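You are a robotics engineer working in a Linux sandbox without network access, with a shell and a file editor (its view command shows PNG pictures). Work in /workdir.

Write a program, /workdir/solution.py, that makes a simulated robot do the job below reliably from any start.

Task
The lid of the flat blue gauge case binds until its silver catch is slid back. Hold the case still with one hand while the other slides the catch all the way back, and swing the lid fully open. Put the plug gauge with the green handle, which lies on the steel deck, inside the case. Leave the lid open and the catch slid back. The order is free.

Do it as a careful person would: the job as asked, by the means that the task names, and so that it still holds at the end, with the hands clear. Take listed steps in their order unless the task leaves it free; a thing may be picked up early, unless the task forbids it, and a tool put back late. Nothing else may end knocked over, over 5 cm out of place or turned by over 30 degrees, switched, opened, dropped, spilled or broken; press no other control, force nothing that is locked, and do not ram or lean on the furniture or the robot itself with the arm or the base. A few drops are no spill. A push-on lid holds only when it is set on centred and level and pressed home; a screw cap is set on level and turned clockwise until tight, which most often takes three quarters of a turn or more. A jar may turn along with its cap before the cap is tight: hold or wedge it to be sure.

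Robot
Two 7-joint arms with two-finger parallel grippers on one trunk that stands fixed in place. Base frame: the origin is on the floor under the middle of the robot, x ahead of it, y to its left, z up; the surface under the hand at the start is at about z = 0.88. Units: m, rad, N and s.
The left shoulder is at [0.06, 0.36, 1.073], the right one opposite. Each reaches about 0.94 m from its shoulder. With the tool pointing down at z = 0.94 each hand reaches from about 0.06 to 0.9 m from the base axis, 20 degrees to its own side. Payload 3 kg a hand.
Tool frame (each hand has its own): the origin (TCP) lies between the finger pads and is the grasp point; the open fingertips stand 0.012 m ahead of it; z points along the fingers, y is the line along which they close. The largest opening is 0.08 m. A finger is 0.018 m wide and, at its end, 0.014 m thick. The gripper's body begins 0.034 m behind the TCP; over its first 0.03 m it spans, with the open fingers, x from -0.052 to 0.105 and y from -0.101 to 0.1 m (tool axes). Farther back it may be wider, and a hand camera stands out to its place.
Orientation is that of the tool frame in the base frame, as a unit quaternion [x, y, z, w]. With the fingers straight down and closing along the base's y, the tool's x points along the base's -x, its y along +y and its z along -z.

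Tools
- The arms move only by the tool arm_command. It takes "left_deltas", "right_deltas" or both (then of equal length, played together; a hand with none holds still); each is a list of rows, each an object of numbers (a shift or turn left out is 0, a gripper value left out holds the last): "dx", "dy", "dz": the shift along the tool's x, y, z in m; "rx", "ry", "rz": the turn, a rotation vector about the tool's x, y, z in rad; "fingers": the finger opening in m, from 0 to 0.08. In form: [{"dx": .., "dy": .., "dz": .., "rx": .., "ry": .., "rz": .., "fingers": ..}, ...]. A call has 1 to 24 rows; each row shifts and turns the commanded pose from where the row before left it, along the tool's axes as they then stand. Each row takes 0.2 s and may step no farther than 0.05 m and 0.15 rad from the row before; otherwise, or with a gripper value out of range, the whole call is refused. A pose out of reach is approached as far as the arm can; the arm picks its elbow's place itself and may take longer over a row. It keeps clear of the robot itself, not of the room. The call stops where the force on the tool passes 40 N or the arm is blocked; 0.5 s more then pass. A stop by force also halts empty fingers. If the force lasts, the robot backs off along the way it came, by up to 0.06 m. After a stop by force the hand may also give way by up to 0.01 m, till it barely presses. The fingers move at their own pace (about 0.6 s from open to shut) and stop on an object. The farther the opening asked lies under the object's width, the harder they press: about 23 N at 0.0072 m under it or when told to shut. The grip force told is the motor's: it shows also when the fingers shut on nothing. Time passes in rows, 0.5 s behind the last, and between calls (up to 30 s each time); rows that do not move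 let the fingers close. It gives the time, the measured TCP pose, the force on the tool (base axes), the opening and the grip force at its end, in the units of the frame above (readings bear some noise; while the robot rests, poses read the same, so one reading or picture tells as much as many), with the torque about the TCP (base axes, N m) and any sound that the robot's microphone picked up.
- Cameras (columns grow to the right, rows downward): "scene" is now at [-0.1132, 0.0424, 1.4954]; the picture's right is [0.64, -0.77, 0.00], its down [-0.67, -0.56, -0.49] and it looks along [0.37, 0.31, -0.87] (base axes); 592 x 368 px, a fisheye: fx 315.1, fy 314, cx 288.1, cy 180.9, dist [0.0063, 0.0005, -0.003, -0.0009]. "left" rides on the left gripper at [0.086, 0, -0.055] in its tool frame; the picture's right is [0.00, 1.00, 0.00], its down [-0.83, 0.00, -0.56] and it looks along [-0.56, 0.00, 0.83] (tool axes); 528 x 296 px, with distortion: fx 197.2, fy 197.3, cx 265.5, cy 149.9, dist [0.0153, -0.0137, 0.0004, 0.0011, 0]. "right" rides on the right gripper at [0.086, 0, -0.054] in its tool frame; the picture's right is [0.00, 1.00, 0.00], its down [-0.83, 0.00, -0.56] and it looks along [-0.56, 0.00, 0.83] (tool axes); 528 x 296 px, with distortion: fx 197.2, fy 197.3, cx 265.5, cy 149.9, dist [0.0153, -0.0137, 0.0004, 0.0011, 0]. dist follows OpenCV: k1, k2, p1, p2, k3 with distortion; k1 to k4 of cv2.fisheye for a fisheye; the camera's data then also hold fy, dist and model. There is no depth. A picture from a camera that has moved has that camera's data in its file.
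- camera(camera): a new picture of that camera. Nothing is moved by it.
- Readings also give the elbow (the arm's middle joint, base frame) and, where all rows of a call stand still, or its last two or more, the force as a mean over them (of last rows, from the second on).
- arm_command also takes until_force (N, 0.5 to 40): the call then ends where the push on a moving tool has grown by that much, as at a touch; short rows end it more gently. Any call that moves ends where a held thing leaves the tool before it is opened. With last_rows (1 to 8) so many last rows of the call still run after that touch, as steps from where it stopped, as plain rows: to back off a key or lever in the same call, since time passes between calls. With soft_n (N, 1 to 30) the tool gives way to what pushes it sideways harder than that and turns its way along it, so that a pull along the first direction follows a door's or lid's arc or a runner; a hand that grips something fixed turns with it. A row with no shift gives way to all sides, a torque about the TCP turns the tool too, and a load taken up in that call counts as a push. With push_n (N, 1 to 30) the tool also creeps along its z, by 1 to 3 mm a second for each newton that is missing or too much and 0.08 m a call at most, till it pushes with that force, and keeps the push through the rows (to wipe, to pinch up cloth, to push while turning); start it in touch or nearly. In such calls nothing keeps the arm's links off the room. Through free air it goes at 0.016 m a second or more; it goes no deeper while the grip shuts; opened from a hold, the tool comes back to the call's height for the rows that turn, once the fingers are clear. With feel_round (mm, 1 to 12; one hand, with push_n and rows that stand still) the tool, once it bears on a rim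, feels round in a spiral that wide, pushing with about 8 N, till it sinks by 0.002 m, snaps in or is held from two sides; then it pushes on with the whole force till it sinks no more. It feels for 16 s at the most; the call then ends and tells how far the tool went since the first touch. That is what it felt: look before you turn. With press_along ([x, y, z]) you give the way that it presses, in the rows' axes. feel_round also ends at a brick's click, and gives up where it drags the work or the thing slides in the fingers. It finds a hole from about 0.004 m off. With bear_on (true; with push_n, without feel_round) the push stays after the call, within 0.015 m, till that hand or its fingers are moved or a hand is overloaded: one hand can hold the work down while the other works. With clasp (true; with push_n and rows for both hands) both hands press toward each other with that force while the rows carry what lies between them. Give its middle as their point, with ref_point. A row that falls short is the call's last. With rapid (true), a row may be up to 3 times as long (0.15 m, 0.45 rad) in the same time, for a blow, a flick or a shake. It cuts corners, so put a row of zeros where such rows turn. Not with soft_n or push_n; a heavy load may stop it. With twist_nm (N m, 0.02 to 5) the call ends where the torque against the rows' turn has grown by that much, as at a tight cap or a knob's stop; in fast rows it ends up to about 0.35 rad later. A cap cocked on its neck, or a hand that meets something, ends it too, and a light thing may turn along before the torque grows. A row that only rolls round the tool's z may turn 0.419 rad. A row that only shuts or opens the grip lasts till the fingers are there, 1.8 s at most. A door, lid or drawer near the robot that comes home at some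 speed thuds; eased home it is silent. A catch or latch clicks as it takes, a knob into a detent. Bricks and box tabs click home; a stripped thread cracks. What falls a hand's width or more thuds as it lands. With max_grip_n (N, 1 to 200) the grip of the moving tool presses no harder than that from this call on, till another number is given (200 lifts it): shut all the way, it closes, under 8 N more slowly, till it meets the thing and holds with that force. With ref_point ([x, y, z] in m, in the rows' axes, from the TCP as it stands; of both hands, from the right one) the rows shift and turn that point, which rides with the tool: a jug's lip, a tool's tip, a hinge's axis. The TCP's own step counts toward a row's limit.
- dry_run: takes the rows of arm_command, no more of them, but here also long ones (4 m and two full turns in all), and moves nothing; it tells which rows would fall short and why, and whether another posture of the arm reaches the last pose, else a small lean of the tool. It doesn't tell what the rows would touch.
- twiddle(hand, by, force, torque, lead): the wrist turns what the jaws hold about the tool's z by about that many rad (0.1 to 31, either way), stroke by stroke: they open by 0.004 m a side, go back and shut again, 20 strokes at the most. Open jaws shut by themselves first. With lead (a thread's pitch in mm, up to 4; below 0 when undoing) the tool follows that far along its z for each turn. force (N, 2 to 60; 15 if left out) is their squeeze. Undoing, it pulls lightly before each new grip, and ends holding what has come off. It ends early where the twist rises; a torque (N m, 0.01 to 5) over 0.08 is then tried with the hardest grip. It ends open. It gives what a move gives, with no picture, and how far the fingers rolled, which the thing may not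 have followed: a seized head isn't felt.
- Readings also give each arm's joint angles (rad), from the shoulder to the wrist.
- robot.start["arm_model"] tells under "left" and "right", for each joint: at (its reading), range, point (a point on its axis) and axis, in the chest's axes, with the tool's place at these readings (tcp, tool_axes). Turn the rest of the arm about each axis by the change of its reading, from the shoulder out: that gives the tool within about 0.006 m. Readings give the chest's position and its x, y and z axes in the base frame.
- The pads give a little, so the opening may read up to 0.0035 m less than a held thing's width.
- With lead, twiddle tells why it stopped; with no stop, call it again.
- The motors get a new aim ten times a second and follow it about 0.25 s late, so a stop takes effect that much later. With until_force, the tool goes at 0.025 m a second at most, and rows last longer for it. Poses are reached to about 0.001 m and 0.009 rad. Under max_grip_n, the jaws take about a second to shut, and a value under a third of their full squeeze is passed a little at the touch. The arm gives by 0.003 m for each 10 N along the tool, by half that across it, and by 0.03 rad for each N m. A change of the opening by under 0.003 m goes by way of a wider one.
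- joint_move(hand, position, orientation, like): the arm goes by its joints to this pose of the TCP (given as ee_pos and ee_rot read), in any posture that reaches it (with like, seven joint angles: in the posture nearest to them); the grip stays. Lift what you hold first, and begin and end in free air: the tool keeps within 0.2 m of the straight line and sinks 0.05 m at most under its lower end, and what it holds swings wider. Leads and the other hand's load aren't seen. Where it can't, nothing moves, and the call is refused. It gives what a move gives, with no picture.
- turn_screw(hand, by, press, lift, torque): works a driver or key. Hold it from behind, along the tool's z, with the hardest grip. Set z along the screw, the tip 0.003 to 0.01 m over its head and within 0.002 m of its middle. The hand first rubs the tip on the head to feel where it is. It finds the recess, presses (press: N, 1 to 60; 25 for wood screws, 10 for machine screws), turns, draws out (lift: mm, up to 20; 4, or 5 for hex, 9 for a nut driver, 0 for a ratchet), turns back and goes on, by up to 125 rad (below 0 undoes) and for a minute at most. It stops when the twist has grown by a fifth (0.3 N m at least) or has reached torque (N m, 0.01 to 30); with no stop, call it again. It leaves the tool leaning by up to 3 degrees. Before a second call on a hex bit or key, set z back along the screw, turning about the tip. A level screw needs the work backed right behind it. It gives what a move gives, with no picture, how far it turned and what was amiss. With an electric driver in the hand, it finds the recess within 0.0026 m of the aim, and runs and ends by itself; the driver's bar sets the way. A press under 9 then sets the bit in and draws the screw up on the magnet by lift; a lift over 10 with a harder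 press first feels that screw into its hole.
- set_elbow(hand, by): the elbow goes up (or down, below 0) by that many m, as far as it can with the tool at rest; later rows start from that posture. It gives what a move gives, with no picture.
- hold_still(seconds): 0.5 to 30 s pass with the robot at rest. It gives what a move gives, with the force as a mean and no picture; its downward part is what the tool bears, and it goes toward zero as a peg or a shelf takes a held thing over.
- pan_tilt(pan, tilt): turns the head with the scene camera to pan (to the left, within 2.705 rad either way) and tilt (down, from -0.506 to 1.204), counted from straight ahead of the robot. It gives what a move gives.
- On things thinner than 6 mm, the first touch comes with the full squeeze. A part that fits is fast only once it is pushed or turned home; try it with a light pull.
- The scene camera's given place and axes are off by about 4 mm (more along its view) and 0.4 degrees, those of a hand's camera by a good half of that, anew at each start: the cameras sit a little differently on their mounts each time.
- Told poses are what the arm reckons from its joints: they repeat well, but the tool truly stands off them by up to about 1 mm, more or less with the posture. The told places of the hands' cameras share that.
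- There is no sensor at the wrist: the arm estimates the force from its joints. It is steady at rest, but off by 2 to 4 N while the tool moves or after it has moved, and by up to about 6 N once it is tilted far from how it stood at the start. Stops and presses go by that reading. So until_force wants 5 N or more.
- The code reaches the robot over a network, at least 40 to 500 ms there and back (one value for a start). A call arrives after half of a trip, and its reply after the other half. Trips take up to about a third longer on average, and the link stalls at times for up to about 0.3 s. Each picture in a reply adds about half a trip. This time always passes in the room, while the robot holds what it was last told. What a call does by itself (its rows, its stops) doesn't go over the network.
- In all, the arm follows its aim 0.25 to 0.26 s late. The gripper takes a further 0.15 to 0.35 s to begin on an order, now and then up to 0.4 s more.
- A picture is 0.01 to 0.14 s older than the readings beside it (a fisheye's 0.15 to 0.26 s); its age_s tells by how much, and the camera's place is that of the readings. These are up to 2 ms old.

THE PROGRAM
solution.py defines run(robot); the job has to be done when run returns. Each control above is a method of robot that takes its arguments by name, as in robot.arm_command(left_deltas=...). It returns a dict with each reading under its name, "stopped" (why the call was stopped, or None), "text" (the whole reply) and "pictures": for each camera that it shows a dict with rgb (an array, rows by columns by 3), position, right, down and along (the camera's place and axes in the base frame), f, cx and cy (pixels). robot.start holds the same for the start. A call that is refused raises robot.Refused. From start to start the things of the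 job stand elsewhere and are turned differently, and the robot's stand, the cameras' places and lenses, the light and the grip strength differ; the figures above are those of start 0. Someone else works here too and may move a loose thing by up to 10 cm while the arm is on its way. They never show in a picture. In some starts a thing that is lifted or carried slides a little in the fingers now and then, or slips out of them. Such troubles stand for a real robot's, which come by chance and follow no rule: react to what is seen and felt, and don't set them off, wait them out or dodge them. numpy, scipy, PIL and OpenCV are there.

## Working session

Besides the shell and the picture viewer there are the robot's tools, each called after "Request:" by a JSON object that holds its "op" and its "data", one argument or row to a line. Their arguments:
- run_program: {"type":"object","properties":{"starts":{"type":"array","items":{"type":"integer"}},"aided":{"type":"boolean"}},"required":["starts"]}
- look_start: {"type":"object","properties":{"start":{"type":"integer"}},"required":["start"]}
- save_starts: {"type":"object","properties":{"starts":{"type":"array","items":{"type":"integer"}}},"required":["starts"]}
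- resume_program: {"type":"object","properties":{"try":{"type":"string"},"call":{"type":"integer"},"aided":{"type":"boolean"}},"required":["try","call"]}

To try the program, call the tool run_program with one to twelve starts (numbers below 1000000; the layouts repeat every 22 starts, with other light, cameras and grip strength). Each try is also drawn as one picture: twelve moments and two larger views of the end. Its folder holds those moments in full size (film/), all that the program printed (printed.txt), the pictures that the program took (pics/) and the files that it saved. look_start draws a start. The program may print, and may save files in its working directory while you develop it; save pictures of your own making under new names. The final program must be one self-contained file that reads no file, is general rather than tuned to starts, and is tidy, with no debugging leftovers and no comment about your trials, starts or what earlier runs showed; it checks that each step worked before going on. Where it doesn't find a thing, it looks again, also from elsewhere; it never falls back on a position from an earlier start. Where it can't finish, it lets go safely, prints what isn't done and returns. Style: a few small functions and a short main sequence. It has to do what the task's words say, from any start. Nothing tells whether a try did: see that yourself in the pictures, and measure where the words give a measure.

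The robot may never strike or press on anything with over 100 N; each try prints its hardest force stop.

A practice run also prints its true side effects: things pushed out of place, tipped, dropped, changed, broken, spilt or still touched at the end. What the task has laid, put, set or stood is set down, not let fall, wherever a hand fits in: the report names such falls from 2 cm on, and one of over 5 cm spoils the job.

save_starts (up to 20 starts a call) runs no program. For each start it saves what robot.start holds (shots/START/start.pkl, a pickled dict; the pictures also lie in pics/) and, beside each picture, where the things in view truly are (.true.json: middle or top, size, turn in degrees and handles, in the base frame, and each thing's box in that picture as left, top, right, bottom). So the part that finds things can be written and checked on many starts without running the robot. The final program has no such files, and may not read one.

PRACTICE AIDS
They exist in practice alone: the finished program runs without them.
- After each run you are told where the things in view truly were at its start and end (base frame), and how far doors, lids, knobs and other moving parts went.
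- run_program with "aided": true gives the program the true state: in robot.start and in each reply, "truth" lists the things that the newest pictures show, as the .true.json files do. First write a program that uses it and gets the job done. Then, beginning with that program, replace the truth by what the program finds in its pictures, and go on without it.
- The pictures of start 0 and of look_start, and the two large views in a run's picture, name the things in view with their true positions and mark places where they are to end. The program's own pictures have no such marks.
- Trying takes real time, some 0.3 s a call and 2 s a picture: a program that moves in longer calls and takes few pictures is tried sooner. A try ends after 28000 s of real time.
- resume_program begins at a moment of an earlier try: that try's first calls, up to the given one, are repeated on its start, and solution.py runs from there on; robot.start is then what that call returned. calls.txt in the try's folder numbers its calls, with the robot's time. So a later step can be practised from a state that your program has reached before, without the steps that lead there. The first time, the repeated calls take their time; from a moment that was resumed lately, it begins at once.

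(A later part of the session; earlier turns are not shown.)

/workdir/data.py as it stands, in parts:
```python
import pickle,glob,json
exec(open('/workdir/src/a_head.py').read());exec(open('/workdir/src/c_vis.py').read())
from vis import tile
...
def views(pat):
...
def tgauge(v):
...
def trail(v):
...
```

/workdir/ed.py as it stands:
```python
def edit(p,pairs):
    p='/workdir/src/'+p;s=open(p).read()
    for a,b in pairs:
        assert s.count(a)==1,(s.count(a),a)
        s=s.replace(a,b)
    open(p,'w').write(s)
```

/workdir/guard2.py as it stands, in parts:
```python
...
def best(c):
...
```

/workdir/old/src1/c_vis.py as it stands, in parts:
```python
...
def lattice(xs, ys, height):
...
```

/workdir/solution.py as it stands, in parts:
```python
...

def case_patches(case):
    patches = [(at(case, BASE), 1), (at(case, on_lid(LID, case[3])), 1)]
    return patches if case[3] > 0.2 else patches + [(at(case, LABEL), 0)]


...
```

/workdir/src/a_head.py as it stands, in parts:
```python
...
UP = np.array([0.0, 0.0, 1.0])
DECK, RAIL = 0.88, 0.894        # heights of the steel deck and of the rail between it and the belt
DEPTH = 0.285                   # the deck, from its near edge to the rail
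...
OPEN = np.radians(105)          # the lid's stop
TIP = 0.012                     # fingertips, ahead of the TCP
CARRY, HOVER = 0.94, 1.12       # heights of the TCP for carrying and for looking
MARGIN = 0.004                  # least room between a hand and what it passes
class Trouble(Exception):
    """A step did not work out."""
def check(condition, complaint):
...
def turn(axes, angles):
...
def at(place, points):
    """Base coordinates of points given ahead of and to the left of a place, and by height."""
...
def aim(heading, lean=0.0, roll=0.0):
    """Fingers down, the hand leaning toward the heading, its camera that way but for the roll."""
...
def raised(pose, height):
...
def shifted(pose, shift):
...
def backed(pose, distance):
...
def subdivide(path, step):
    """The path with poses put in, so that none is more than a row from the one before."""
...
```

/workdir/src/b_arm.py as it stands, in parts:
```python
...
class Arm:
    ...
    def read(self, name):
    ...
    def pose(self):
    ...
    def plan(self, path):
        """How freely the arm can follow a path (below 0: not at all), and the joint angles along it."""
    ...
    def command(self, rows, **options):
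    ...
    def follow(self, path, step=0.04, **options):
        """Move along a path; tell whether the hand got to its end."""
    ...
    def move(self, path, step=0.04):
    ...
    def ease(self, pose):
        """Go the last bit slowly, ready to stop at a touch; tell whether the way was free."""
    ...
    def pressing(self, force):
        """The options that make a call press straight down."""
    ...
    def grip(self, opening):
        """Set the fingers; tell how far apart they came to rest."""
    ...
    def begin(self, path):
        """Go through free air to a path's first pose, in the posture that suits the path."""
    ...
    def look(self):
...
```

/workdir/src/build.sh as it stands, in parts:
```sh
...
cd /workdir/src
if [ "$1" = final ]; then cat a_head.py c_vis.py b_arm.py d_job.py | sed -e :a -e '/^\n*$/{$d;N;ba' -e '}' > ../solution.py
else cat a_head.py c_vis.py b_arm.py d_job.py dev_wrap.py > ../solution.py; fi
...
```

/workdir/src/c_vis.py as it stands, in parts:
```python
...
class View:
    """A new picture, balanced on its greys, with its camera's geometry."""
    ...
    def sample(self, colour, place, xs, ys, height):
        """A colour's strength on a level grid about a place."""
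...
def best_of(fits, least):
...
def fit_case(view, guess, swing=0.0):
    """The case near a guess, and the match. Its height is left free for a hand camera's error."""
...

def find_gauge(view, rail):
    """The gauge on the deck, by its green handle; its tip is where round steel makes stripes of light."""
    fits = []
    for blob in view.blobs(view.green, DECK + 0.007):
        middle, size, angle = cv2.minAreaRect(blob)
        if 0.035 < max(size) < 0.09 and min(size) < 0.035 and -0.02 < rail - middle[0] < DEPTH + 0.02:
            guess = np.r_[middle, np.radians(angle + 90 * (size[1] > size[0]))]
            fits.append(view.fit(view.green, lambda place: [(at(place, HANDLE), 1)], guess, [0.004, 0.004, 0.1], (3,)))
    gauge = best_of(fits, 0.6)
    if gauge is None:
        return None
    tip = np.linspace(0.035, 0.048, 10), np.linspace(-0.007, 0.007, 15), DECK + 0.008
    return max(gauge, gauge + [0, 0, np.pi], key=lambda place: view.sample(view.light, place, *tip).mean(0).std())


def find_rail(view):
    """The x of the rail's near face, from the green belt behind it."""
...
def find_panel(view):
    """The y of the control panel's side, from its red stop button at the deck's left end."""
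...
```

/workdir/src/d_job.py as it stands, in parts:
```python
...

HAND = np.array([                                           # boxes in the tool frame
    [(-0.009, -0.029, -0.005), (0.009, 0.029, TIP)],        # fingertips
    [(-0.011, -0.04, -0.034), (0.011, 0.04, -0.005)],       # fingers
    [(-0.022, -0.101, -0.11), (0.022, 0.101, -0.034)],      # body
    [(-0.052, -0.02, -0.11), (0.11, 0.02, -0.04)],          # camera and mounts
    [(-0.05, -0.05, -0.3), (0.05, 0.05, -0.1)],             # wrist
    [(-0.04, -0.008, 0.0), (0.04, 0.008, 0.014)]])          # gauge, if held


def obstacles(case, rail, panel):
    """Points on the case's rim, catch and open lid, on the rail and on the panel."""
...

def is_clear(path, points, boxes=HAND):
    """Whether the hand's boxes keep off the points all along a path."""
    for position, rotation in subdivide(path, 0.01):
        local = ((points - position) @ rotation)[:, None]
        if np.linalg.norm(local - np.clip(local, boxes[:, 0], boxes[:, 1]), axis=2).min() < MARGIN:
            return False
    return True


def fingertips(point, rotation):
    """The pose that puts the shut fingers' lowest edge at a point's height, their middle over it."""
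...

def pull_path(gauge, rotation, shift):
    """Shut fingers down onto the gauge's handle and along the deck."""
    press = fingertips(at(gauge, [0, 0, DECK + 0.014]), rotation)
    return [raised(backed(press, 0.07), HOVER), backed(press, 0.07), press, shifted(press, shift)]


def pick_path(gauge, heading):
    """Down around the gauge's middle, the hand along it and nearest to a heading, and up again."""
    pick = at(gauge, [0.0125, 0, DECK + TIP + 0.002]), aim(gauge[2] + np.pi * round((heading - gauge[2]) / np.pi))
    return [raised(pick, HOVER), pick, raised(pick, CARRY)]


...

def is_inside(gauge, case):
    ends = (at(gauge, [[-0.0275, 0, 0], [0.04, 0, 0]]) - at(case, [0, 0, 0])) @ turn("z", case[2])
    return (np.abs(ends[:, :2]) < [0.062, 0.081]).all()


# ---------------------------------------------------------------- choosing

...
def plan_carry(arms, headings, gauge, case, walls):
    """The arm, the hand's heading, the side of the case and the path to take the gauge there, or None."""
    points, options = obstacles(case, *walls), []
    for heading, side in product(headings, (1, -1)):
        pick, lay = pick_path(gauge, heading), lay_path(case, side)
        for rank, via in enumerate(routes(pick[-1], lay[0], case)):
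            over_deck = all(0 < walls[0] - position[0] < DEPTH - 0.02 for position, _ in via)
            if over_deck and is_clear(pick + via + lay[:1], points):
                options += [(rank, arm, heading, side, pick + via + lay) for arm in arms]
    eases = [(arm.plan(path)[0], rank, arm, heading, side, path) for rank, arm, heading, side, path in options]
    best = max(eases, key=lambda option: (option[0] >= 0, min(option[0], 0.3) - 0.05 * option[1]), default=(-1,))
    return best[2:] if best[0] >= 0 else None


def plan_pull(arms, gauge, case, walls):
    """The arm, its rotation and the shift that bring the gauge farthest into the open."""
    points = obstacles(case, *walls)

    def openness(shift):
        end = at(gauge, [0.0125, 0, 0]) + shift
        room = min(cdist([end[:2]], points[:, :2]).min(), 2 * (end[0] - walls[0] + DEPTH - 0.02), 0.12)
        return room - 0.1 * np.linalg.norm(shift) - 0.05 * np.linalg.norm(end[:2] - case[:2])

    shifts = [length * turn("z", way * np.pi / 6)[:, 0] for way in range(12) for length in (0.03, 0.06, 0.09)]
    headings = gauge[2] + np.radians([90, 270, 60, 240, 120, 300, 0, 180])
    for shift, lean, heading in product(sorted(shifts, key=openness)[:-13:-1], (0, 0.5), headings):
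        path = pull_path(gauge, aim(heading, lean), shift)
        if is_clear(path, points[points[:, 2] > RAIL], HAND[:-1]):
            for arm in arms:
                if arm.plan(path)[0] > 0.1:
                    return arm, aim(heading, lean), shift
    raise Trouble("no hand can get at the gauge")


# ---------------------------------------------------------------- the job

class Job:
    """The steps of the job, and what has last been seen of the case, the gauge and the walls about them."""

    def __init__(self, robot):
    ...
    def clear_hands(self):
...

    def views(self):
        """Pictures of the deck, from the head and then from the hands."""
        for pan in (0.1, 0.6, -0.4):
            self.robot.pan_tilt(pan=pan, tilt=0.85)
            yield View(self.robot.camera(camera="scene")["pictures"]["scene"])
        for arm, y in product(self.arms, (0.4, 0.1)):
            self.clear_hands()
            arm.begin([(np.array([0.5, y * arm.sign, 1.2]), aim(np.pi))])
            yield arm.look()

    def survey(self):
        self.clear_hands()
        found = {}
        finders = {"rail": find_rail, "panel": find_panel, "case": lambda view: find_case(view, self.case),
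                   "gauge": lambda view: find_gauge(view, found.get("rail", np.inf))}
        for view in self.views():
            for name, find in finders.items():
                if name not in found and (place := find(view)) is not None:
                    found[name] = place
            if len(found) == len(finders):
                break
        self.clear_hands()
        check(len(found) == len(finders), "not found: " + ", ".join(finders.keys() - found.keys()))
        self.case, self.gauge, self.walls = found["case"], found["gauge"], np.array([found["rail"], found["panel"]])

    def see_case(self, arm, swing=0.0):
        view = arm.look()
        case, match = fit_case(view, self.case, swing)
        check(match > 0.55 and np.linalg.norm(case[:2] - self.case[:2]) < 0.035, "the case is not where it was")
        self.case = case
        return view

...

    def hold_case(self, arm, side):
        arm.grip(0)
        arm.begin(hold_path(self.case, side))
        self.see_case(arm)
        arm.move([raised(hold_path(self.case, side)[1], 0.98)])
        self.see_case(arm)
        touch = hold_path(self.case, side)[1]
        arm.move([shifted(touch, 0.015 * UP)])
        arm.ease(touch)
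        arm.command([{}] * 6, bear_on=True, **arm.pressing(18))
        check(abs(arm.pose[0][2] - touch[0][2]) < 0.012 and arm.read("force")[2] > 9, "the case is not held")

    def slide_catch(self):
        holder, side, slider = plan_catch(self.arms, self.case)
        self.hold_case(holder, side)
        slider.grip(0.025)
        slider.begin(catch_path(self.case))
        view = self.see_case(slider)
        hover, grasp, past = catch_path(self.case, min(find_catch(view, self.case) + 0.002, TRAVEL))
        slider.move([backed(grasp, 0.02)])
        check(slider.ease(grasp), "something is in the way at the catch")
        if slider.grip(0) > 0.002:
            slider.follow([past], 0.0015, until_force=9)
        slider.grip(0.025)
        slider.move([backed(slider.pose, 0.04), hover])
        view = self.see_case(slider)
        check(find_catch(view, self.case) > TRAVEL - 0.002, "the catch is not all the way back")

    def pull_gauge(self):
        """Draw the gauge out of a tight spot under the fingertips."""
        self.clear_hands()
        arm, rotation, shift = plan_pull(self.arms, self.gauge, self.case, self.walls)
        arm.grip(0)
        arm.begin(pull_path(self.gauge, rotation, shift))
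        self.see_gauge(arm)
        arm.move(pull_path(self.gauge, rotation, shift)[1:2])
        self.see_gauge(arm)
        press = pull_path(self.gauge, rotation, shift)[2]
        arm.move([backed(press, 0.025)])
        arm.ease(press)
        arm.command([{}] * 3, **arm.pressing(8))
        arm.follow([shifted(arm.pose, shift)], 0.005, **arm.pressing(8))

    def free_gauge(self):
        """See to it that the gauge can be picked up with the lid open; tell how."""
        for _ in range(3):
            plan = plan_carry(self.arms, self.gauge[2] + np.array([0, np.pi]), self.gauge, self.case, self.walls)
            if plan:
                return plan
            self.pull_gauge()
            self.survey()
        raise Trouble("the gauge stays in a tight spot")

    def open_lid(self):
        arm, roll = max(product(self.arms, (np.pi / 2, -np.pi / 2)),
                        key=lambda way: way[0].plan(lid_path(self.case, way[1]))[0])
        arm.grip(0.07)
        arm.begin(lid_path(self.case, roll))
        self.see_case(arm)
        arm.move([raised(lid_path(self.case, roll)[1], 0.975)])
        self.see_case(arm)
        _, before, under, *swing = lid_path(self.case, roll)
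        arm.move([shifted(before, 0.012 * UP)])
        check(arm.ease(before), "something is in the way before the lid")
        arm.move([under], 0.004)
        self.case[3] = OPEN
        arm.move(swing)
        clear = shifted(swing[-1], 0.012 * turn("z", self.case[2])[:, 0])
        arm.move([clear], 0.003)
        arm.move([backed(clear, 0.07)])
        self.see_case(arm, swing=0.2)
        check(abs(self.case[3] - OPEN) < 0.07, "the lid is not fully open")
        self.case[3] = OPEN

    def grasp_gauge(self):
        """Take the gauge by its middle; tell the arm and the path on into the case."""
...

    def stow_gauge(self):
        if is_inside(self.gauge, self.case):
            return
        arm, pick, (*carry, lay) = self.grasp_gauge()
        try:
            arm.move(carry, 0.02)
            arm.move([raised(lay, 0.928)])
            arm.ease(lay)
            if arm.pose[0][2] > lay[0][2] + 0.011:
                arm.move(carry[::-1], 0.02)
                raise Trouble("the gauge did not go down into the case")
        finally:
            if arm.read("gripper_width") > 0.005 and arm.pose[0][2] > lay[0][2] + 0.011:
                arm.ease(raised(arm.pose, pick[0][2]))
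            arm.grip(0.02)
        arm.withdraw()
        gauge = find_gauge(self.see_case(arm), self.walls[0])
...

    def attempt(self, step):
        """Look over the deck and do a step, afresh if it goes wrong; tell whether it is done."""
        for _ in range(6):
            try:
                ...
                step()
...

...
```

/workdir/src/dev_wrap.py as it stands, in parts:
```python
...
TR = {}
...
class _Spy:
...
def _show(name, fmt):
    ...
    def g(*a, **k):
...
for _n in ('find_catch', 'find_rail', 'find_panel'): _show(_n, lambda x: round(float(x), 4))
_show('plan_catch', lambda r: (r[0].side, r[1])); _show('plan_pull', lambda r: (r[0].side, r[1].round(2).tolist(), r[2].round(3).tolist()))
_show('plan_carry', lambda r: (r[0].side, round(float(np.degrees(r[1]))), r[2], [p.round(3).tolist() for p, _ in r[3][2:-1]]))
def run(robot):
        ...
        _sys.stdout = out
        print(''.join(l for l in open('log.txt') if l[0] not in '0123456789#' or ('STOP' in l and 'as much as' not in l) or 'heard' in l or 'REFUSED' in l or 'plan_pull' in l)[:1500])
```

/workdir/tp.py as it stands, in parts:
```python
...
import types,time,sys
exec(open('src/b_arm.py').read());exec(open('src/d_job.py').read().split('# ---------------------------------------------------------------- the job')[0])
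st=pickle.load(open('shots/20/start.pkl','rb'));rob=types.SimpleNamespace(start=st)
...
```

View /workdir/pics/m.png

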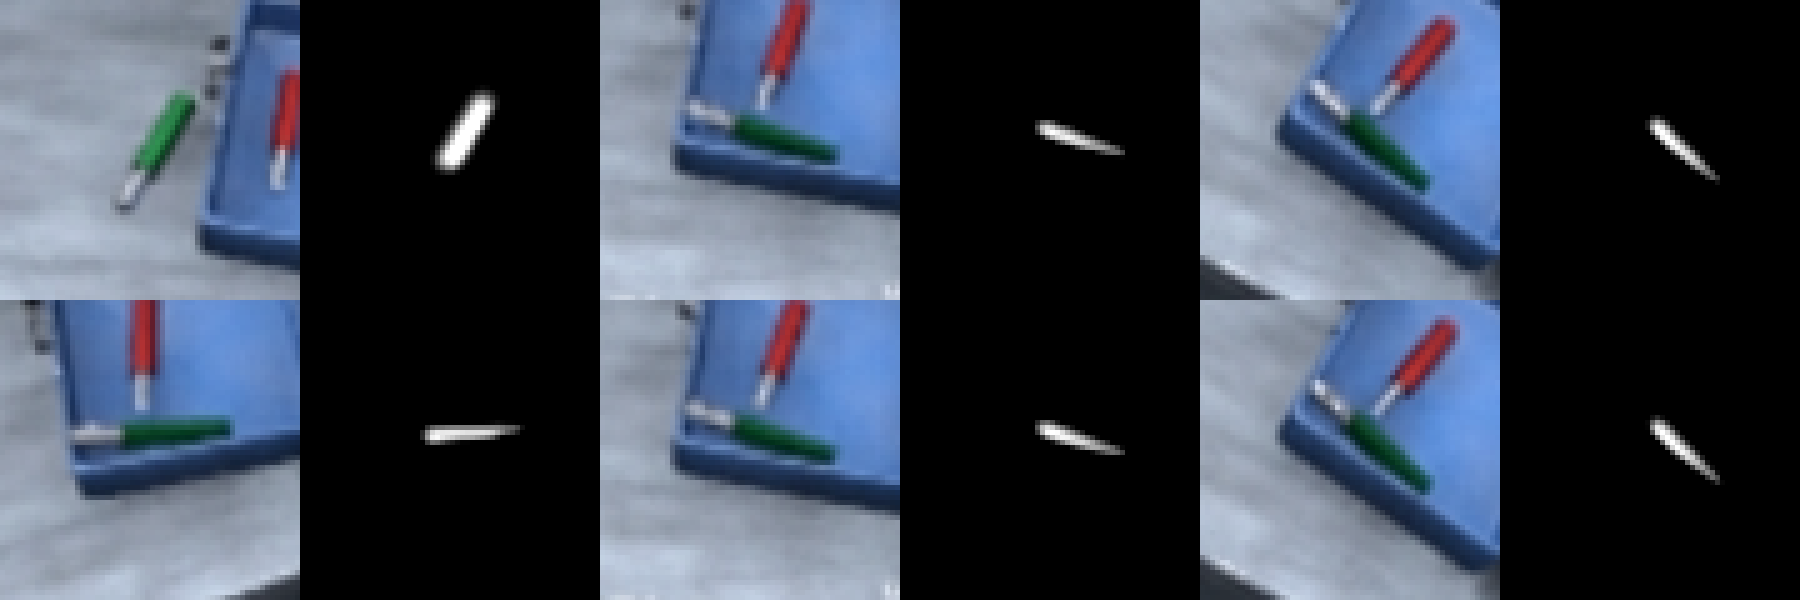

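```bash
cd /workdir && cat > tv12.py <<'E'
from data import *
import sys,collections
out=[]
for v in [v for p in ('018*','019*','020*') for v in views(p)]:
    if 'see_gauge' not in v['who'] and not ('views' in v['who'] and v['cam']!='scene'): continue
    T=v['truth'];e=T.get('belt emergency stop')
    if not e: continue
    V=View(v);r=find_rail(V);p=find_panel(V);g=tgauge(v)
    print(v['id'],np.round(v['position'],2),'gauge-rail',round(1000*(trail(v)-g[0])),'err',None if r is None else round(1000*(r-trail(v))),'| gauge-panel',round(1000*(e['centre'][1]-0.065-g[1])),None if p is None else round(1000*(p-e['centre'][1]+0.065)))
E
python3 tv12.py | sort -k8,8n | awk 'NR<75'
```

```text
('018_start0', 15) [0.49 0.47 1.16] gauge-rail 102 err -1 | gauge-panel 227 None
('018_start10', 15) [0.43 0.21 1.16] gauge-rail 69 err -5 | gauge-panel 488 None
('018_start10', 21) [0.41 0.59 1.16] gauge-rail 194 err None | gauge-panel 126 None
('018_start11', 15) [0.45 0.14 1.16] gauge-rail 216 err -1 | gauge-panel 449 None
('018_start11', 16) [0.45 0.14 0.99] gauge-rail 216 err None | gauge-panel 449 None
('018_start12', 16) [ 0.31 -0.02  1.  ] gauge-rail 246 err None | gauge-panel 627 None
('018_start15', 15) [0.58 0.26 1.16] gauge-rail 136 err None | gauge-panel 359 None
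('018_start15', 16) [0.58 0.25 0.99] gauge-rail 136 err None | gauge-panel 359 None
('018_start2', 15) [0.59 0.32 1.16] gauge-rail 77 err -1 | gauge-panel 339 None
('018_start2', 21) [0.42 0.59 1.16] gauge-rail 323 err None | gauge-panel 66 None
('018_start3', 15) [0.41 0.03 1.16] gauge-rail 102 err -5 | gauge-panel 493 None
('018_start4', 15) [0.62 0.42 1.16] gauge-rail 66 err -3 | gauge-panel 239 None
('018_start4', 21) [0.42 0.59 1.16] gauge-rail 399 err None | gauge-panel 10 None
('018_start5', 15) [0.52 0.64 1.16] gauge-rail 143 err 1 | gauge-panel 62 None
('018_start5', 18) [0.47 0.6  1.16] gauge-rail 183 err 1 | gauge-panel 106 None
('018_start6', 15) [0.61 0.13 1.16] gauge-rail 152 err None | gauge-panel 575 None
('018_start7', 15) [0.59 0.11 1.16] gauge-rail 53 err -3 | gauge-panel 438 7
('018_start9', 15) [0.44 0.23 1.16] gauge-rail 212 err -3 | gauge-panel 475 None
('018_start9', 20) [ 0.47 -0.17  1.  ] gauge-rail 250 err None | gauge-panel 790 None
('019_start1', 11) [0.41 0.4  1.26] gauge-rail 17 err 1 | gauge-panel 201 2
('019_start1', 12) [0.7  0.49 1.18] gauge-rail 17 err -3 | gauge-panel 201 5
('019_start1', 13) [0.7  0.5  1.03] gauge-rail 17 err None | gauge-panel 201 None
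('019_start1', 21) [0.52 0.57 1.18] gauge-rail 102 err -3 | gauge-panel 200 None
('019_start1', 22) [0.52 0.56 1.06] gauge-rail 102 err -3 | gauge-panel 200 None
('019_start1', 3) [0.41 0.4  1.26] gauge-rail 17 err -1 | gauge-panel 201 2
('019_start8', 16) [0.51 0.03 1.17] gauge-rail 73 err -3 | gauge-panel 584 4
('019_start8', 17) [0.51 0.02 1.05] gauge-rail 73 err -5 | gauge-panel 584 None
('019_start8', 20) [0.56 0.05 1.17] gauge-rail 76 err -3 | gauge-panel 537 None
('019_start8', 21) [0.55 0.05 1.05] gauge-rail 76 err -5 | gauge-panel 537 None
('019_start8', 7) [0.7  0.16 1.17] gauge-rail 28 err -5 | gauge-panel 509 None
('019_start8', 8) [0.69 0.16 1.03] gauge-rail 28 err None | gauge-panel 509 None
('020_start13', 12) [0.5  0.09 1.17] gauge-rail 158 err -1 | gauge-panel 405 4
('020_start14', 12) [0.45 0.37 1.18] gauge-rail 114 err -9 | gauge-panel 296 None
('020_start16', 12) [0.53 0.13 1.17] gauge-rail 49 err -1 | gauge-panel 459 None
('020_start16', 13) [0.53 0.13 0.99] gauge-rail 49 err -1 | gauge-panel 459 None
('020_start17', 12) [0.43 0.25 1.18] gauge-rail 146 err -7 | gauge-panel 383 None
('020_start18', 13) [ 0.56 -0.01  1.  ] gauge-rail 96 err None | gauge-panel 581 None
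('020_start18', 19) [0.31 0.03 1.18] gauge-rail 198 err 3 | gauge-panel 619 None
('020_start18', 24) [0.41 0.4  1.26] gauge-rail 192 err 1 | gauge-panel 707 4
('020_start18', 25) [0.41 0.1  1.26] gauge-rail 192 err 1 | gauge-panel 707 None
('020_start18', 31) [0.41 0.4  1.26] gauge-rail 192 err 1 | gauge-panel 707 3
('020_start18', 32) [0.41 0.1  1.26] gauge-rail 192 err 1 | gauge-panel 707 None
('020_start21', 13) [ 0.49 -0.06  1.  ] gauge-rail 158 err None | gauge-panel 600 None
('018_start7', 16) [0.59 0.11 1.  ] gauge-rail 53 err -3 | gauge-panel 438 None
('018_start4', 16) [0.62 0.42 1.  ] gauge-rail 66 err -5 | gauge-panel 239 None
('018_start10', 16) [0.43 0.21 1.  ] gauge-rail 69 err -3 | gauge-panel 488 None
('018_start2', 16) [0.59 0.32 1.  ] gauge-rail 77 err 1 | gauge-panel 339 None
('020_start18', 12) [ 0.57 -0.01  1.18] gauge-rail 96 err -5 | gauge-panel 581 25
('018_start0', 16) [0.48 0.47 1.  ] gauge-rail 102 err 1 | gauge-panel 227 None
('018_start3', 16) [0.41 0.03 1.  ] gauge-rail 102 err -9 | gauge-panel 493 None
('020_start14', 13) [0.45 0.36 1.  ] gauge-rail 114 err -11 | gauge-panel 296 None
('019_start8', 24) [ 0.52 -0.01  1.17] gauge-rail 116 err -5 | gauge-panel 595 None
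('019_start8', 25) [ 0.51 -0.01  1.06] gauge-rail 116 err -5 | gauge-panel 595 None
('020_start17', 13) [0.43 0.25 1.  ] gauge-rail 146 err -9 | gauge-panel 383 None
('020_start18', 15) [ 0.47 -0.11  1.17] gauge-rail 147 err -3 | gauge-panel 642 None
('018_start6', 16) [0.61 0.13 1.  ] gauge-rail 152 err None | gauge-panel 575 None
('020_start13', 13) [0.51 0.08 1.  ] gauge-rail 158 err 3 | gauge-panel 405 None
('020_start21', 12) [ 0.48 -0.06  1.17] gauge-rail 158 err -1 | gauge-panel 600 None
('020_start18', 16) [ 0.47 -0.11  1.03] gauge-rail 172 err -5 | gauge-panel 631 None
('020_start21', 16) [ 0.39 -0.13  1.17] gauge-rail 177 err 1 | gauge-panel 703 -10
('020_start21', 17) [ 0.4  -0.14  0.99] gauge-rail 177 err None | gauge-panel 703 None
('018_start5', 16) [0.52 0.64 1.  ] gauge-rail 183 err 3 | gauge-panel 106 None
('018_start5', 19) [0.47 0.6  1.  ] gauge-rail 183 err None | gauge-panel 106 None
('020_start18', 26) [ 0.41 -0.4   1.25] gauge-rail 192 err -7 | gauge-panel 707 None
('020_start18', 27) [ 0.41 -0.1   1.25] gauge-rail 192 err -9 | gauge-panel 707 None
('020_start18', 20) [0.31 0.04 1.  ] gauge-rail 198 err None | gauge-panel 619 None
('018_start9', 16) [0.44 0.23 1.  ] gauge-rail 212 err None | gauge-panel 475 None
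('018_start12', 15) [ 0.31 -0.02  1.15] gauge-rail 246 err 1 | gauge-panel 627 None
('018_start9', 19) [ 0.47 -0.18  1.16] gauge-rail 250 err None | gauge-panel 790 None
```

```bash
cd /workdir && python3 - <<'E'
from ed import edit
edit('c_vis.py',[
('''    gauge = best_of(fits, 0.6)
    if gauge is None:
        return None
    tip = np.linspace(0.035, 0.048, 10), np.linspace(-0.007, 0.007, 15), DECK + 0.008
    return max(gauge, gauge + [0, 0, np.pi], key=lambda place: view.sample(view.light, place, *tip).mean(0).std())
''','''    gauge = best_of(fits, 0.6)
    return None if gauge is None else max(gauge, gauge + [0, 0, np.pi], key=lambda place: steeliness(view, place))
'''),
('''def find_gauge(view, rail):
    """The gauge on the deck, by its green handle; its tip is where round steel makes stripes of light."""
''','''def steeliness(view, gauge):
    """How much the gauge's tip looks like round steel: striped with light, and not blue."""
    tip = np.linspace(0.035, 0.048, 10), np.linspace(-0.007, 0.007, 15), DECK + 0.008
    return view.sample(view.light, gauge, *tip).mean(0).std() - view.sample(view.blue, gauge, *tip).mean(0).min()


def find_gauge(view, rail):
    """The gauge on the deck, by its green handle; None if nothing green has its shape."""
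'''),
])
edit('d_job.py',[
('''HAND = np.array([                                           # boxes in the tool frame
    [(-0.009, -0.029, -0.005), (0.009, 0.029, TIP)],        # fingertips
    [(-0.011, -0.04, -0.034), (0.011, 0.04, -0.005)],       # fingers
    [(-0.022, -0.101, -0.11), (0.022, 0.101, -0.034)],      # body
    [(-0.052, -0.02, -0.11), (0.11, 0.02, -0.04)],          # camera and mounts
    [(-0.05, -0.05, -0.3), (0.05, 0.05, -0.1)],             # wrist
    [(-0.04, -0.008, 0.0), (0.04, 0.008, 0.014)]])          # gauge, if held
''','''SHUT_HAND = [                                               # boxes in the tool frame
    [(-0.009, -0.014, -0.005), (0.009, 0.014, TIP)],        # fingertips
    [(-0.011, -0.025, -0.034), (0.011, 0.025, -0.005)],     # fingers
    [(-0.022, -0.101, -0.11), (0.022, 0.101, -0.034)],      # body
    [(-0.052, -0.02, -0.11), (0.11, 0.02, -0.04)],          # camera and mounts
    [(-0.05, -0.05, -0.3), (0.05, 0.05, -0.1)]]             # wrist
PICKING_HAND = SHUT_HAND + [
    [(-0.009, -0.029, -0.005), (0.009, 0.029, TIP)],        # parted fingertips
    [(-0.011, -0.04, -0.034), (0.011, 0.04, -0.005)],       # parted fingers
    [(-0.04, -0.008, 0.0), (0.04, 0.008, 0.014)]]           # gauge
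MIDDLE, ENDS = [0.0125, 0, 0], [[-0.0275, 0, 0], [0.0525, 0, 0]]    # of the gauge, from its place
'''),
('''def is_clear(path, points, boxes=HAND):
    """Whether the hand's boxes keep off the points all along a path."""
    for position, rotation in subdivide(path, 0.01):
        local = ((points - position) @ rotation)[:, None]
        if np.linalg.norm(local - np.clip(local, boxes[:, 0], boxes[:, 1]), axis=2).min() < MARGIN:
            return False
    return True
''','''def is_clear(path, points, hand):
    """Whether a hand's boxes keep off the points all along a path."""
    low, high = np.swapaxes(hand, 0, 1)
    for position, rotation in subdivide(path, 0.01)[::-1]:
        local = ((points - position) @ rotation)[:, None]
        if np.linalg.norm(local - np.clip(local, low, high), axis=2).min() < MARGIN:
            return False
    return True


def depth(points, case):
    """How far within the case's walls the outermost of the points lies."""
    local = (points - at(case, [0, 0, 0])) @ turn("z", case[2])
    return ([0.061, 0.079] - np.abs(local[..., :2])).min()


def overhead(spot, heading):
    """The pose that has the hand's camera straight above a spot."""
    rotation = aim(heading, -0.45)
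    return np.r_[spot[:2], 1.21] - rotation @ [0.086, 0, -0.055], rotation
'''),
('''def pull_path(gauge, rotation, shift):
    """Shut fingers down onto the gauge's handle and along the deck."""
    press = fingertips(at(gauge, [0, 0, DECK + 0.014]), rotation)
    return [raised(backed(press, 0.07), HOVER), backed(press, 0.07), press, shifted(press, shift)]
''','''def pull_path(spot, rotation, shift):
    """Shut fingers down onto a spot of the gauge and along the deck."""
    press = fingertips(spot, rotation)
    return [raised(backed(press, 0.07), HOVER), backed(press, 0.07), backed(press, 0.04), press, shifted(press, shift)]
'''),
('''    pick = at(gauge, [0.0125, 0, DECK + TIP + 0.002]), aim(''','''    pick = at(gauge, MIDDLE) + (DECK + TIP + 0.002) * UP, aim('''),
('''

def is_inside(gauge, case):
    ends = (at(gauge, [[-0.0275, 0, 0], [0.04, 0, 0]]) - at(case, [0, 0, 0])) @ turn("z", case[2])
    return (np.abs(ends[:, :2]) < [0.062, 0.081]).all()
''',''),
("is_clear(pick + via + lay[:1], points):","is_clear(pick + via + lay[:1], points, PICKING_HAND):"),
])
s=open('src/d_job.py').read()
a=s.index('def plan_pull');b=s.index('# ---------------------------------------------------------------- the job')
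s=s[:a]+'''def plan_pull(arms, gauge, case, walls):
    """The arm and the path that draw the gauge into the open or, if it is mostly in the case, off the walls."""
    points, middle = obstacles(case, *walls), at(gauge, MIDDLE)

    def merit(shift):
        end = middle + shift
        if depth(middle, case) > 0:
            room = min(depth(at(gauge, ENDS) + shift, case), 0.012)
        else:
            room = min(cdist([end[:2]], points[:, :2]).min(), 2 * (end[0] - walls[0] + DEPTH - 0.02), 0.12)
        return room - 0.1 * np.linalg.norm(shift) - 0.05 * np.linalg.norm(end[:2] - case[:2])

    shifts = [way * turn("z", hour * np.pi / 6)[:, 0] for hour in range(12) for way in (0.015, 0.03, 0.045, 0.06, 0.09)]
    spots = at(gauge, lattice((0, 0.02, -0.02, 0.04), (0, 0.005, -0.005), DECK + 0.014))
    headings = gauge[2] + np.radians([90, 270, 60, 240, 120, 300, 0, 180])
    for shift, lean, spot, heading in product(sorted(shifts, key=merit)[:-13:-1], (0, 0.5), spots, headings):
        path = pull_path(spot, aim(heading, lean), shift)
        if is_clear(path, points[points[:, 2] > RAIL], SHUT_HAND):
            for arm in arms:
                if arm.plan(path)[0] > 0.1:
                    return arm, path
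    raise Trouble("no hand can get at the gauge")


'''+s[b:]
a=s.index('    def views(self)');b=s.index('    def survey(self)')
s=s[:a]+'''    def look_down(self, spot):
        """A picture from straight above a spot, by the hand that gets there best."""
        ways = product(self.arms, [[overhead(spot, quarter * np.pi / 2)] for quarter in range(4)])
        arm, path = max(ways, key=lambda way: way[0].plan(way[1])[0])
        self.clear_hands()
        arm.begin(path)
        return arm.look()

    def views(self):
        """Pictures of the deck, from the head and then from the hands."""
        for pan in (0.1, 0.6, -0.4):
            self.robot.pan_tilt(pan=pan, tilt=0.85)
            yield View(self.robot.camera(camera="scene")["pictures"]["scene"])
        if self.case is not None:
            yield self.look_down(self.case)
        for y, x in product((0.1, -0.2, 0.4), (0.42, 0.56)):
            yield self.look_down([x, y])

'''+s[b:]
a=s.index('    def see_case(self');b=s.index('    def hold_case')
s=s[:a]+'''    def see_case(self, view):
        case, match = fit_case(view, self.case)
        check(match > 0.55 and np.linalg.norm(case[:2] - self.case[:2]) < 0.035, "the case is not where it was")
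        self.case = case
        return view

    def see_gauge(self, view):
        gauge = find_gauge(view, self.walls[0])
        check(gauge is not None and np.linalg.norm(gauge[:2] - self.gauge[:2]) < 0.05, "the gauge is not where it was")
        self.walls += gauge[:2] - self.gauge[:2]
        self.gauge = gauge

    def inspect(self):
        """Look at the gauge, and the case if it is near, from above; tell how deep in the case the gauge lies."""
        view = self.look_down(self.gauge)
        self.see_gauge(view)
        if depth(at(self.gauge, MIDDLE), self.case) > -0.09:
            self.see_case(view)
        return depth(at(self.gauge, ENDS), self.case)

'''+s[b:]
a=s.index('    def pull_gauge(self');b=s.index('    def free_gauge')
s=s[:a]+'''    def pull_gauge(self):
        """Draw the gauge out of a tight spot under the fingertips."""
        self.inspect()
        arm, (*approach, press, end) = plan_pull(self.arms, self.gauge, self.case, self.walls)
        self.clear_hands()
        arm.grip(0)
        arm.begin(approach + [press, end])
        arm.move(approach[1:])
        arm.ease(press)
        arm.command([{}] * 3, **arm.pressing(8))
        check(arm.pose[0][2] > press[0][2] - 0.007, "the fingertips missed the gauge")
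        arm.follow([shifted(arm.pose, end[0] - press[0])], 0.005, **arm.pressing(8))

'''+s[b:]
s=s.replace('self.see_case(arm)','self.see_case(arm.look())').replace('self.see_case(slider)','self.see_case(slider.look())').replace('self.see_gauge(arm)','self.see_gauge(arm.look())')
s=s.replace('''        self.see_case(arm, swing=0.2)
        check(abs(self.case[3] - OPEN) < 0.07, "the lid is not fully open")
        self.case[3] = OPEN
''','''        case, match = fit_case(arm.look(), self.case, swing=0.2)
        check(match > 0.72 and abs(case[3] - OPEN) < 0.07, "the lid is not fully open")
''')
a=s.index('    def stow_gauge(self');b=s.index('    def attempt')
s=s[:a]+'''    def carry_gauge(self):
        """Lay the gauge in the case; whatever happens, let go of it only when it is down."""
        arm, pick, (*carry, lay) = self.grasp_gauge()
        try:
            arm.move(carry, 0.02)
            arm.move([raised(lay, 0.928)])
            arm.ease(lay)
            if arm.pose[0][2] > lay[0][2] + 0.011:
                arm.move(carry[::-1], 0.02)
                raise Trouble("the gauge did not go down into the case")
        finally:
            if arm.read("gripper_width") > 0.005 and arm.pose[0][2] > lay[0][2] + 0.011:
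                arm.ease(raised(arm.pose, pick[0][2]))
            arm.grip(0.02)
        self.gauge[:2] = lay[0][:2]

    def stow_gauge(self):
        if self.case[3] < OPEN:
            self.open_lid()
        if depth(at(self.gauge, MIDDLE), self.case) < -0.04 or self.inspect() < 0.003:
            if depth(at(self.gauge, MIDDLE), self.case) > 0:
                self.pull_gauge()
            else:
                self.carry_gauge()
            check(self.inspect() >= 0.003, "the gauge does not lie wholly in the case")

'''+s[b:]
open('src/d_job.py','w').write(s)
E
sed -n '/the job$/,$p' src/d_job.py
```

```text
# ---------------------------------------------------------------- the job

class Job:
    """The steps of the job, and what has last been seen of the case, the gauge and the walls about them."""

    def __init__(self, robot):
        self.robot, self.arms = robot, [Arm(robot, "left"), Arm(robot, "right")]
        self.case = self.gauge = self.walls = None

    def clear_hands(self):
        for arm in self.arms:
            arm.withdraw()
        for arm in self.arms:
            arm.park()

    def look_down(self, spot):
        """A picture from straight above a spot, by the hand that gets there best."""
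        ways = product(self.arms, [[overhead(spot, quarter * np.pi / 2)] for quarter in range(4)])
        arm, path = max(ways, key=lambda way: way[0].plan(way[1])[0])
        self.clear_hands()
        arm.begin(path)
        return arm.look()

    def views(self):
        """Pictures of the deck, from the head and then from the hands."""
        for pan in (0.1, 0.6, -0.4):
            self.robot.pan_tilt(pan=pan, tilt=0.85)
            yield View(self.robot.camera(camera="scene")["pictures"]["scene"])
        if self.case is not None:
            yield self.look_down(self.case)
        for y, x in product((0.1, -0.2, 0.4), (0.42, 0.56)):
            yield self.look_down([x, y])

    def survey(self):
        self.clear_hands()
        found = {}
        finders = {"rail": find_rail, "panel": find_panel, "case": lambda view: find_case(view, self.case),
                   "gauge": lambda view: find_gauge(view, found.get("rail", np.inf))}
        for view in self.views():
            for name, find in finders.items():
                if name not in found and (place := find(view)) is not None:
                    found[name] = place
            if len(found) == len(finders):
                break
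        self.clear_hands()
        check(len(found) == len(finders), "not found: " + ", ".join(finders.keys() - found.keys()))
        self.case, self.gauge, self.walls = found["case"], found["gauge"], np.array([found["rail"], found["panel"]])

    def see_case(self, view):
        case, match = fit_case(view, self.case)
        check(match > 0.55 and np.linalg.norm(case[:2] - self.case[:2]) < 0.035, "the case is not where it was")
        self.case = case
        return view

    def see_gauge(self, view):
        gauge = find_gauge(view, self.walls[0])
        check(gauge is not None and np.linalg.norm(gauge[:2] - self.gauge[:2]) < 0.05, "the gauge is not where it was")
        self.walls += gauge[:2] - self.gauge[:2]
        self.gauge = gauge

    def inspect(self):
        """Look at the gauge, and the case if it is near, from above; tell how deep in the case the gauge lies."""
        view = self.look_down(self.gauge)
        self.see_gauge(view)
        if depth(at(self.gauge, MIDDLE), self.case) > -0.09:
            self.see_case(view)
        return depth(at(self.gauge, ENDS), self.case)

    def hold_case(self, arm, side):
        arm.grip(0)
        arm.begin(hold_path(self.case, side))
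        self.see_case(arm.look())
        arm.move([raised(hold_path(self.case, side)[1], 0.98)])
        self.see_case(arm.look())
        touch = hold_path(self.case, side)[1]
        arm.move([shifted(touch, 0.015 * UP)])
        arm.ease(touch)
        arm.command([{}] * 6, bear_on=True, **arm.pressing(18))
        check(abs(arm.pose[0][2] - touch[0][2]) < 0.012 and arm.read("force")[2] > 9, "the case is not held")

    def slide_catch(self):
        holder, side, slider = plan_catch(self.arms, self.case)
        self.hold_case(holder, side)
        slider.grip(0.025)
        slider.begin(catch_path(self.case))
        view = self.see_case(slider.look())
        hover, grasp, past = catch_path(self.case, min(find_catch(view, self.case) + 0.002, TRAVEL))
        slider.move([backed(grasp, 0.02)])
        check(slider.ease(grasp), "something is in the way at the catch")
        if slider.grip(0) > 0.002:
            slider.follow([past], 0.0015, until_force=9)
        slider.grip(0.025)
        slider.move([backed(slider.pose, 0.04), hover])
        view = self.see_case(slider.look())
        check(find_catch(view, self.case) > TRAVEL - 0.002, "the catch is not all the way back")

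    def pull_gauge(self):
        """Draw the gauge out of a tight spot under the fingertips."""
        self.inspect()
        arm, (*approach, press, end) = plan_pull(self.arms, self.gauge, self.case, self.walls)
        self.clear_hands()
        arm.grip(0)
        arm.begin(approach + [press, end])
        arm.move(approach[1:])
        arm.ease(press)
        arm.command([{}] * 3, **arm.pressing(8))
        check(arm.pose[0][2] > press[0][2] - 0.007, "the fingertips missed the gauge")
        arm.follow([shifted(arm.pose, end[0] - press[0])], 0.005, **arm.pressing(8))

    def free_gauge(self):
        """See to it that the gauge can be picked up with the lid open; tell how."""
        for _ in range(3):
            plan = plan_carry(self.arms, self.gauge[2] + np.array([0, np.pi]), self.gauge, self.case, self.walls)
            if plan:
                return plan
            self.pull_gauge()
            self.survey()
        raise Trouble("the gauge stays in a tight spot")

    def open_lid(self):
        arm, roll = max(product(self.arms, (np.pi / 2, -np.pi / 2)),
                        key=lambda way: way[0].plan(lid_path(self.case, way[1]))[0])
        arm.grip(0.07)
        arm.begin(lid_path(self.case, roll))
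        self.see_case(arm.look())
        arm.move([raised(lid_path(self.case, roll)[1], 0.975)])
        self.see_case(arm.look())
        _, before, under, *swing = lid_path(self.case, roll)
        arm.move([shifted(before, 0.012 * UP)])
        check(arm.ease(before), "something is in the way before the lid")
        arm.move([under], 0.004)
        self.case[3] = OPEN
        arm.move(swing)
        clear = shifted(swing[-1], 0.012 * turn("z", self.case[2])[:, 0])
        arm.move([clear], 0.003)
        arm.move([backed(clear, 0.07)])
        case, match = fit_case(arm.look(), self.case, swing=0.2)
        check(match > 0.72 and abs(case[3] - OPEN) < 0.07, "the lid is not fully open")

    def grasp_gauge(self):
        """Take the gauge by its middle; tell the arm and the path on into the case."""
        arm, heading, side, path = self.free_gauge()
        arm.grip(0.03)
        arm.begin([raised(path[-1], HOVER)])
        self.see_case(arm.look())
        arm.begin(path)
        for height in (CARRY, 0.92):
            self.see_gauge(arm.look())
            plan = plan_carry([arm], [heading], self.gauge, self.case, self.walls)
            if not plan:
                break
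            _, pick, *carry = plan[-1]
            arm.move([raised(pick, arm.pose[0][2]), raised(pick, height)])
        if not plan or not arm.ease(pick):
            self.pull_gauge()
            raise Trouble("the gauge lay in a tight spot")
        check(0.008 < arm.grip(0) < 0.018, "the fingers missed the gauge")
        return arm, pick, carry

    def carry_gauge(self):
        """Lay the gauge in the case; whatever happens, let go of it only when it is down."""
        arm, pick, (*carry, lay) = self.grasp_gauge()
        try:
            arm.move(carry, 0.02)
            arm.move([raised(lay, 0.928)])
            arm.ease(lay)
            if arm.pose[0][2] > lay[0][2] + 0.011:
                arm.move(carry[::-1], 0.02)
                raise Trouble("the gauge did not go down into the case")
        finally:
            if arm.read("gripper_width") > 0.005 and arm.pose[0][2] > lay[0][2] + 0.011:
                arm.ease(raised(arm.pose, pick[0][2]))
            arm.grip(0.02)
        self.gauge[:2] = lay[0][:2]

    def stow_gauge(self):
        if self.case[3] < OPEN:
            self.open_lid()
        if depth(at(self.gauge, MIDDLE), self.case) < -0.04 or self.inspect() < 0.003:
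            if depth(at(self.gauge, MIDDLE), self.case) > 0:
                self.pull_gauge()
            else:
                self.carry_gauge()
            check(self.inspect() >= 0.003, "the gauge does not lie wholly in the case")

    def attempt(self, step):
        """Look over the deck and do a step, afresh if it goes wrong; tell whether it is done."""
        for _ in range(6):
            try:
                self.survey()
                step()
                return True
            except (Trouble, self.robot.Refused) as trouble:
                print(f"{step.__name__}: {trouble}")
        return False


def run(robot):
    job = Job(robot)
    steps = [job.slide_catch, job.free_gauge, job.open_lid, job.stow_gauge]
    while steps and job.attempt(steps[0]):
        steps.pop(0)
    job.clear_hands()
    print("Not done: " + ", ".join(step.__name__ for step in steps) if steps else "Done.")
```

```bash
cd /workdir && python3 - <<'E'
s=open('src/d_job.py').read()
a=s.index('    def free_gauge(self');b=s.index('    def open_lid')
s=s[:a]+'''    def find_way(self, arms, headings):
        """A plan to take the gauge into the open case; where there is none, the gauge is drawn out instead."""
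        plan = plan_carry(arms, headings, self.gauge, self.case, self.walls)
        if not plan:
            self.pull_gauge()
        check(plan, "the gauge lay in a tight spot")
        return plan

    def free_gauge(self):
        return self.find_way(self.arms, self.gauge[2] + np.array([0, np.pi]))

'''+s[b:]
a=s.index('        for height in (CARRY, 0.92):');b=s.index('        check(0.008 < arm.grip(0)')
s=s[:a]+'''        for height in (CARRY, 0.92):
            self.see_gauge(arm.look())
            _, pick, *carry = self.find_way([arm], [heading])[-1]
            arm.move([raised(pick, arm.pose[0][2]), raised(pick, height)])
        if not arm.ease(pick):
            self.pull_gauge()
            raise Trouble("the fingers did not get down around the gauge")
'''+s[b:]
s=s.replace("arm, heading, side, path = self.free_gauge()","arm, heading, path = self.free_gauge()")
s=s.replace('''"""The arm, the hand's heading, the side of the case and the path to take the gauge there, or None."""''','''"""The arm, its hand's heading and its path to take the gauge into the case, or None."""''')
s=s.replace("options += [(rank, arm, heading, side, pick + via + lay) for arm in arms]","options += [(rank, arm, heading, pick + via + lay) for arm in arms]")
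s=s.replace("eases = [(arm.plan(path)[0], rank, arm, heading, side, path) for rank, arm, heading, side, path in options]","eases = [(arm.plan(path)[0], rank, arm, heading, path) for rank, arm, heading, path in options]")
a=s.index('    def attempt(self')
s=s[:a]+'''    def attempt(self, *actions):
        """Do the actions in turn, afresh if one goes wrong; tell whether they are done."""
        for _ in range(8):
            try:
                for action in actions:
                    action()
                return True
            except (Trouble, self.robot.Refused) as trouble:
                print(f"{action.__name__}: {trouble}")
        return False


def run(robot):
    job = Job(robot)
    steps = [job.slide_catch, job.free_gauge, job.open_lid, job.stow_gauge]
    while steps and job.attempt(job.survey, steps[0]):
        steps.pop(0)
    if not job.attempt(job.clear_hands):
        steps.append(job.clear_hands)
    print("Not done: " + ", ".join(step.__name__ for step in steps) if steps else "Done.")

'''
open('src/d_job.py','w').write(s)
from ed import edit
edit('dev_wrap.py',[
("_show('plan_pull', lambda r: (r[0].side, r[1].round(2).tolist(), r[2].round(3).tolist()))","_show('plan_pull', lambda r: (r[0].side, r[1][-1][1][:, 0].round(2).tolist(), r[1][-2][0].round(3).tolist(), (r[1][-1][0] - r[1][-2][0]).round(3).tolist()))"),
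("(r[0].side, round(float(np.degrees(r[1]))), r[2], [p.round(3).tolist() for p, _ in r[3][2:-1]])","(r[0].side, round(float(np.degrees(r[1]))), [p.round(3).tolist() for p, _ in r[2][2:-1]])"),
])
E
cat > src/dev_drop.py <<'E'


# ---- drop test (practice only)
def _tplace(name):
    t = TR[name]
    return np.r_[t['centre'][:2], np.radians(t['yaw'] + 90 * ('plug' in name))]
def _state(tag):
    c = _tplace('blue gauge case'); out = [tag, 'case', c[:2].round(3).tolist(), round(np.degrees(c[2]))]
    for n in ('green plug gauge', 'red plug gauge'):
        g = _tplace(n)
        out += [n[:3], ((g[:2] - c[:2]) @ turn('z', c[2])[:2, :2]).round(3).tolist(), TR[n]['centre'][2], round((np.degrees(g[2] - c[2]) + 180) % 360 - 180)]
    print(*out)
def _run(robot):
    job = Job(robot)
    for step in (job.slide_catch, job.free_gauge, job.open_lid):
        if not job.attempt(job.survey, step): return
    rng = np.random.default_rng(int(abs(job.case[0]) * 1e7))
    for n in range(5):
        try:
            if n == 0:
                job.survey(); arm, pick, (*carry, lay) = job.grasp_gauge(); arm.move(carry, 0.02)
            else:
                job.inspect()
                for arm, h in product(job.arms, (0, np.pi)):
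                    path = pick_path(job.gauge, job.gauge[2] + h); path[1] = shifted(path[1], 0.003 * UP)
                    if is_clear(path, obstacles(job.case, *job.walls), PICKING_HAND) and arm.plan(path)[0] > 0.1: break
                else: print('cannot re-pick'); break
                job.clear_hands(); arm.grip(0.03); arm.begin(path); arm.move([raised(path[1], 0.925)]); arm.ease(path[1])
                check(arm.grip(0) > 0.008, 'miss'); arm.move([path[2]])
            for _ in range(200):
                p = at(job.case, [rng.uniform(-0.03, 0.09), rng.uniform(-0.11, 0.11), CARRY])
                r = turn('z', rng.uniform(-1.2, 1.2)) @ arm.pose[1]
                if -0.01 < depth(p, job.case) < 0.025 and job.walls[0] - p[0] < DEPTH - 0.06 and is_clear([arm.pose, (p, r)], obstacles(job.case, *job.walls), PICKING_HAND) and arm.plan([arm.pose, (p, r)])[0] > 0.1: break
            arm.move([(p, r)], 0.02); arm.grip(0.03)
        except Trouble as e: print('setup', e)
        job.look_down(job.case); _state(f'DROP {n}')
        if TR['green plug gauge']['centre'][2] < 0.8: break
        ok = job.attempt(job.survey, job.stow_gauge)
        _state(f' -> {ok}')
        if not ok: break
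    job.clear_hands()
E
cat > src/build.sh <<'E'
#!/bin/bash
cd /workdir/src
if [ "$1" = final ]; then cat a_head.py c_vis.py b_arm.py d_job.py | sed -e :a -e '/^\n*$/{$d;N;ba' -e '}' > ../solution.py
else cat a_head.py c_vis.py b_arm.py d_job.py dev_wrap.py $1 > ../solution.py; fi
python3 -c "import ast;ast.parse(open('../solution.py').read())"
E
sed -i 's/\[:1500\])/[:2500])/' src/dev_wrap.py; src/build.sh dev_drop.py; python3 -m pyflakes solution.py 2>/dev/null | head; sed -i 's/case_patches/XX/' /dev/null; python3 tv11.py '018*' '019*' '020*' | tail -14
```

```text
false ('020_start21', 14) ['survey', 'views'] [ 0.466 -0.064  3.889] [ 0.45  -0.087] True
false ('020_start21', 16) ['stow_gauge', 'grasp_gauge', 'see_gauge'] [ 0.47  -0.07   3.911] [ 0.45  -0.087] True
false ('020_start21', 17) ['stow_gauge', 'grasp_gauge', 'see_gauge'] [ 0.471 -0.068  3.92 ] [ 0.45  -0.087] True
false ('020_start21', 18) ['stow_gauge', 'see_case'] [ 0.499 -0.359  1.953] [ 0.489 -0.331] True
(True, 'start', False) 40 [8.04 1.43 0.05] [17.5  4.7  1. ]
(False, 'start', False) 56 [3.69 0.91 0.16] [11.8  3.6  1. ]
(True, 'survey', False) 92 [9.35 2.09 0.07] [24.8  6.6  1. ]
(False, 'open_lid', False) 7 [2.33 0.98 0.  ] [4.4 1.6 0. ]
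(False, 'stow_gauge', True) 47 [2.7  0.59 0.  ] [7.2 3.7 0. ]
(False, 'stow_gauge', False) 28 [3.66 0.9  0.04] [10.8  2.7  1. ]
(False, 'slide_catch', False) 29 [5.06 2.09 0.28] [16.8  6.9  1. ]
(False, 'survey', False) 3 [1.63 3.55 0.  ] [2.2 9.5 0. ]
(False, 'free_gauge', True) 4 [2.01 0.11 0.  ] [2.3 0.2 0. ]
(True, 'free_gauge', False) 2 [9.12 3.   0.  ] [12.   3.9  0. ]sed: couldn't edit /dev/null: not a regular file
```

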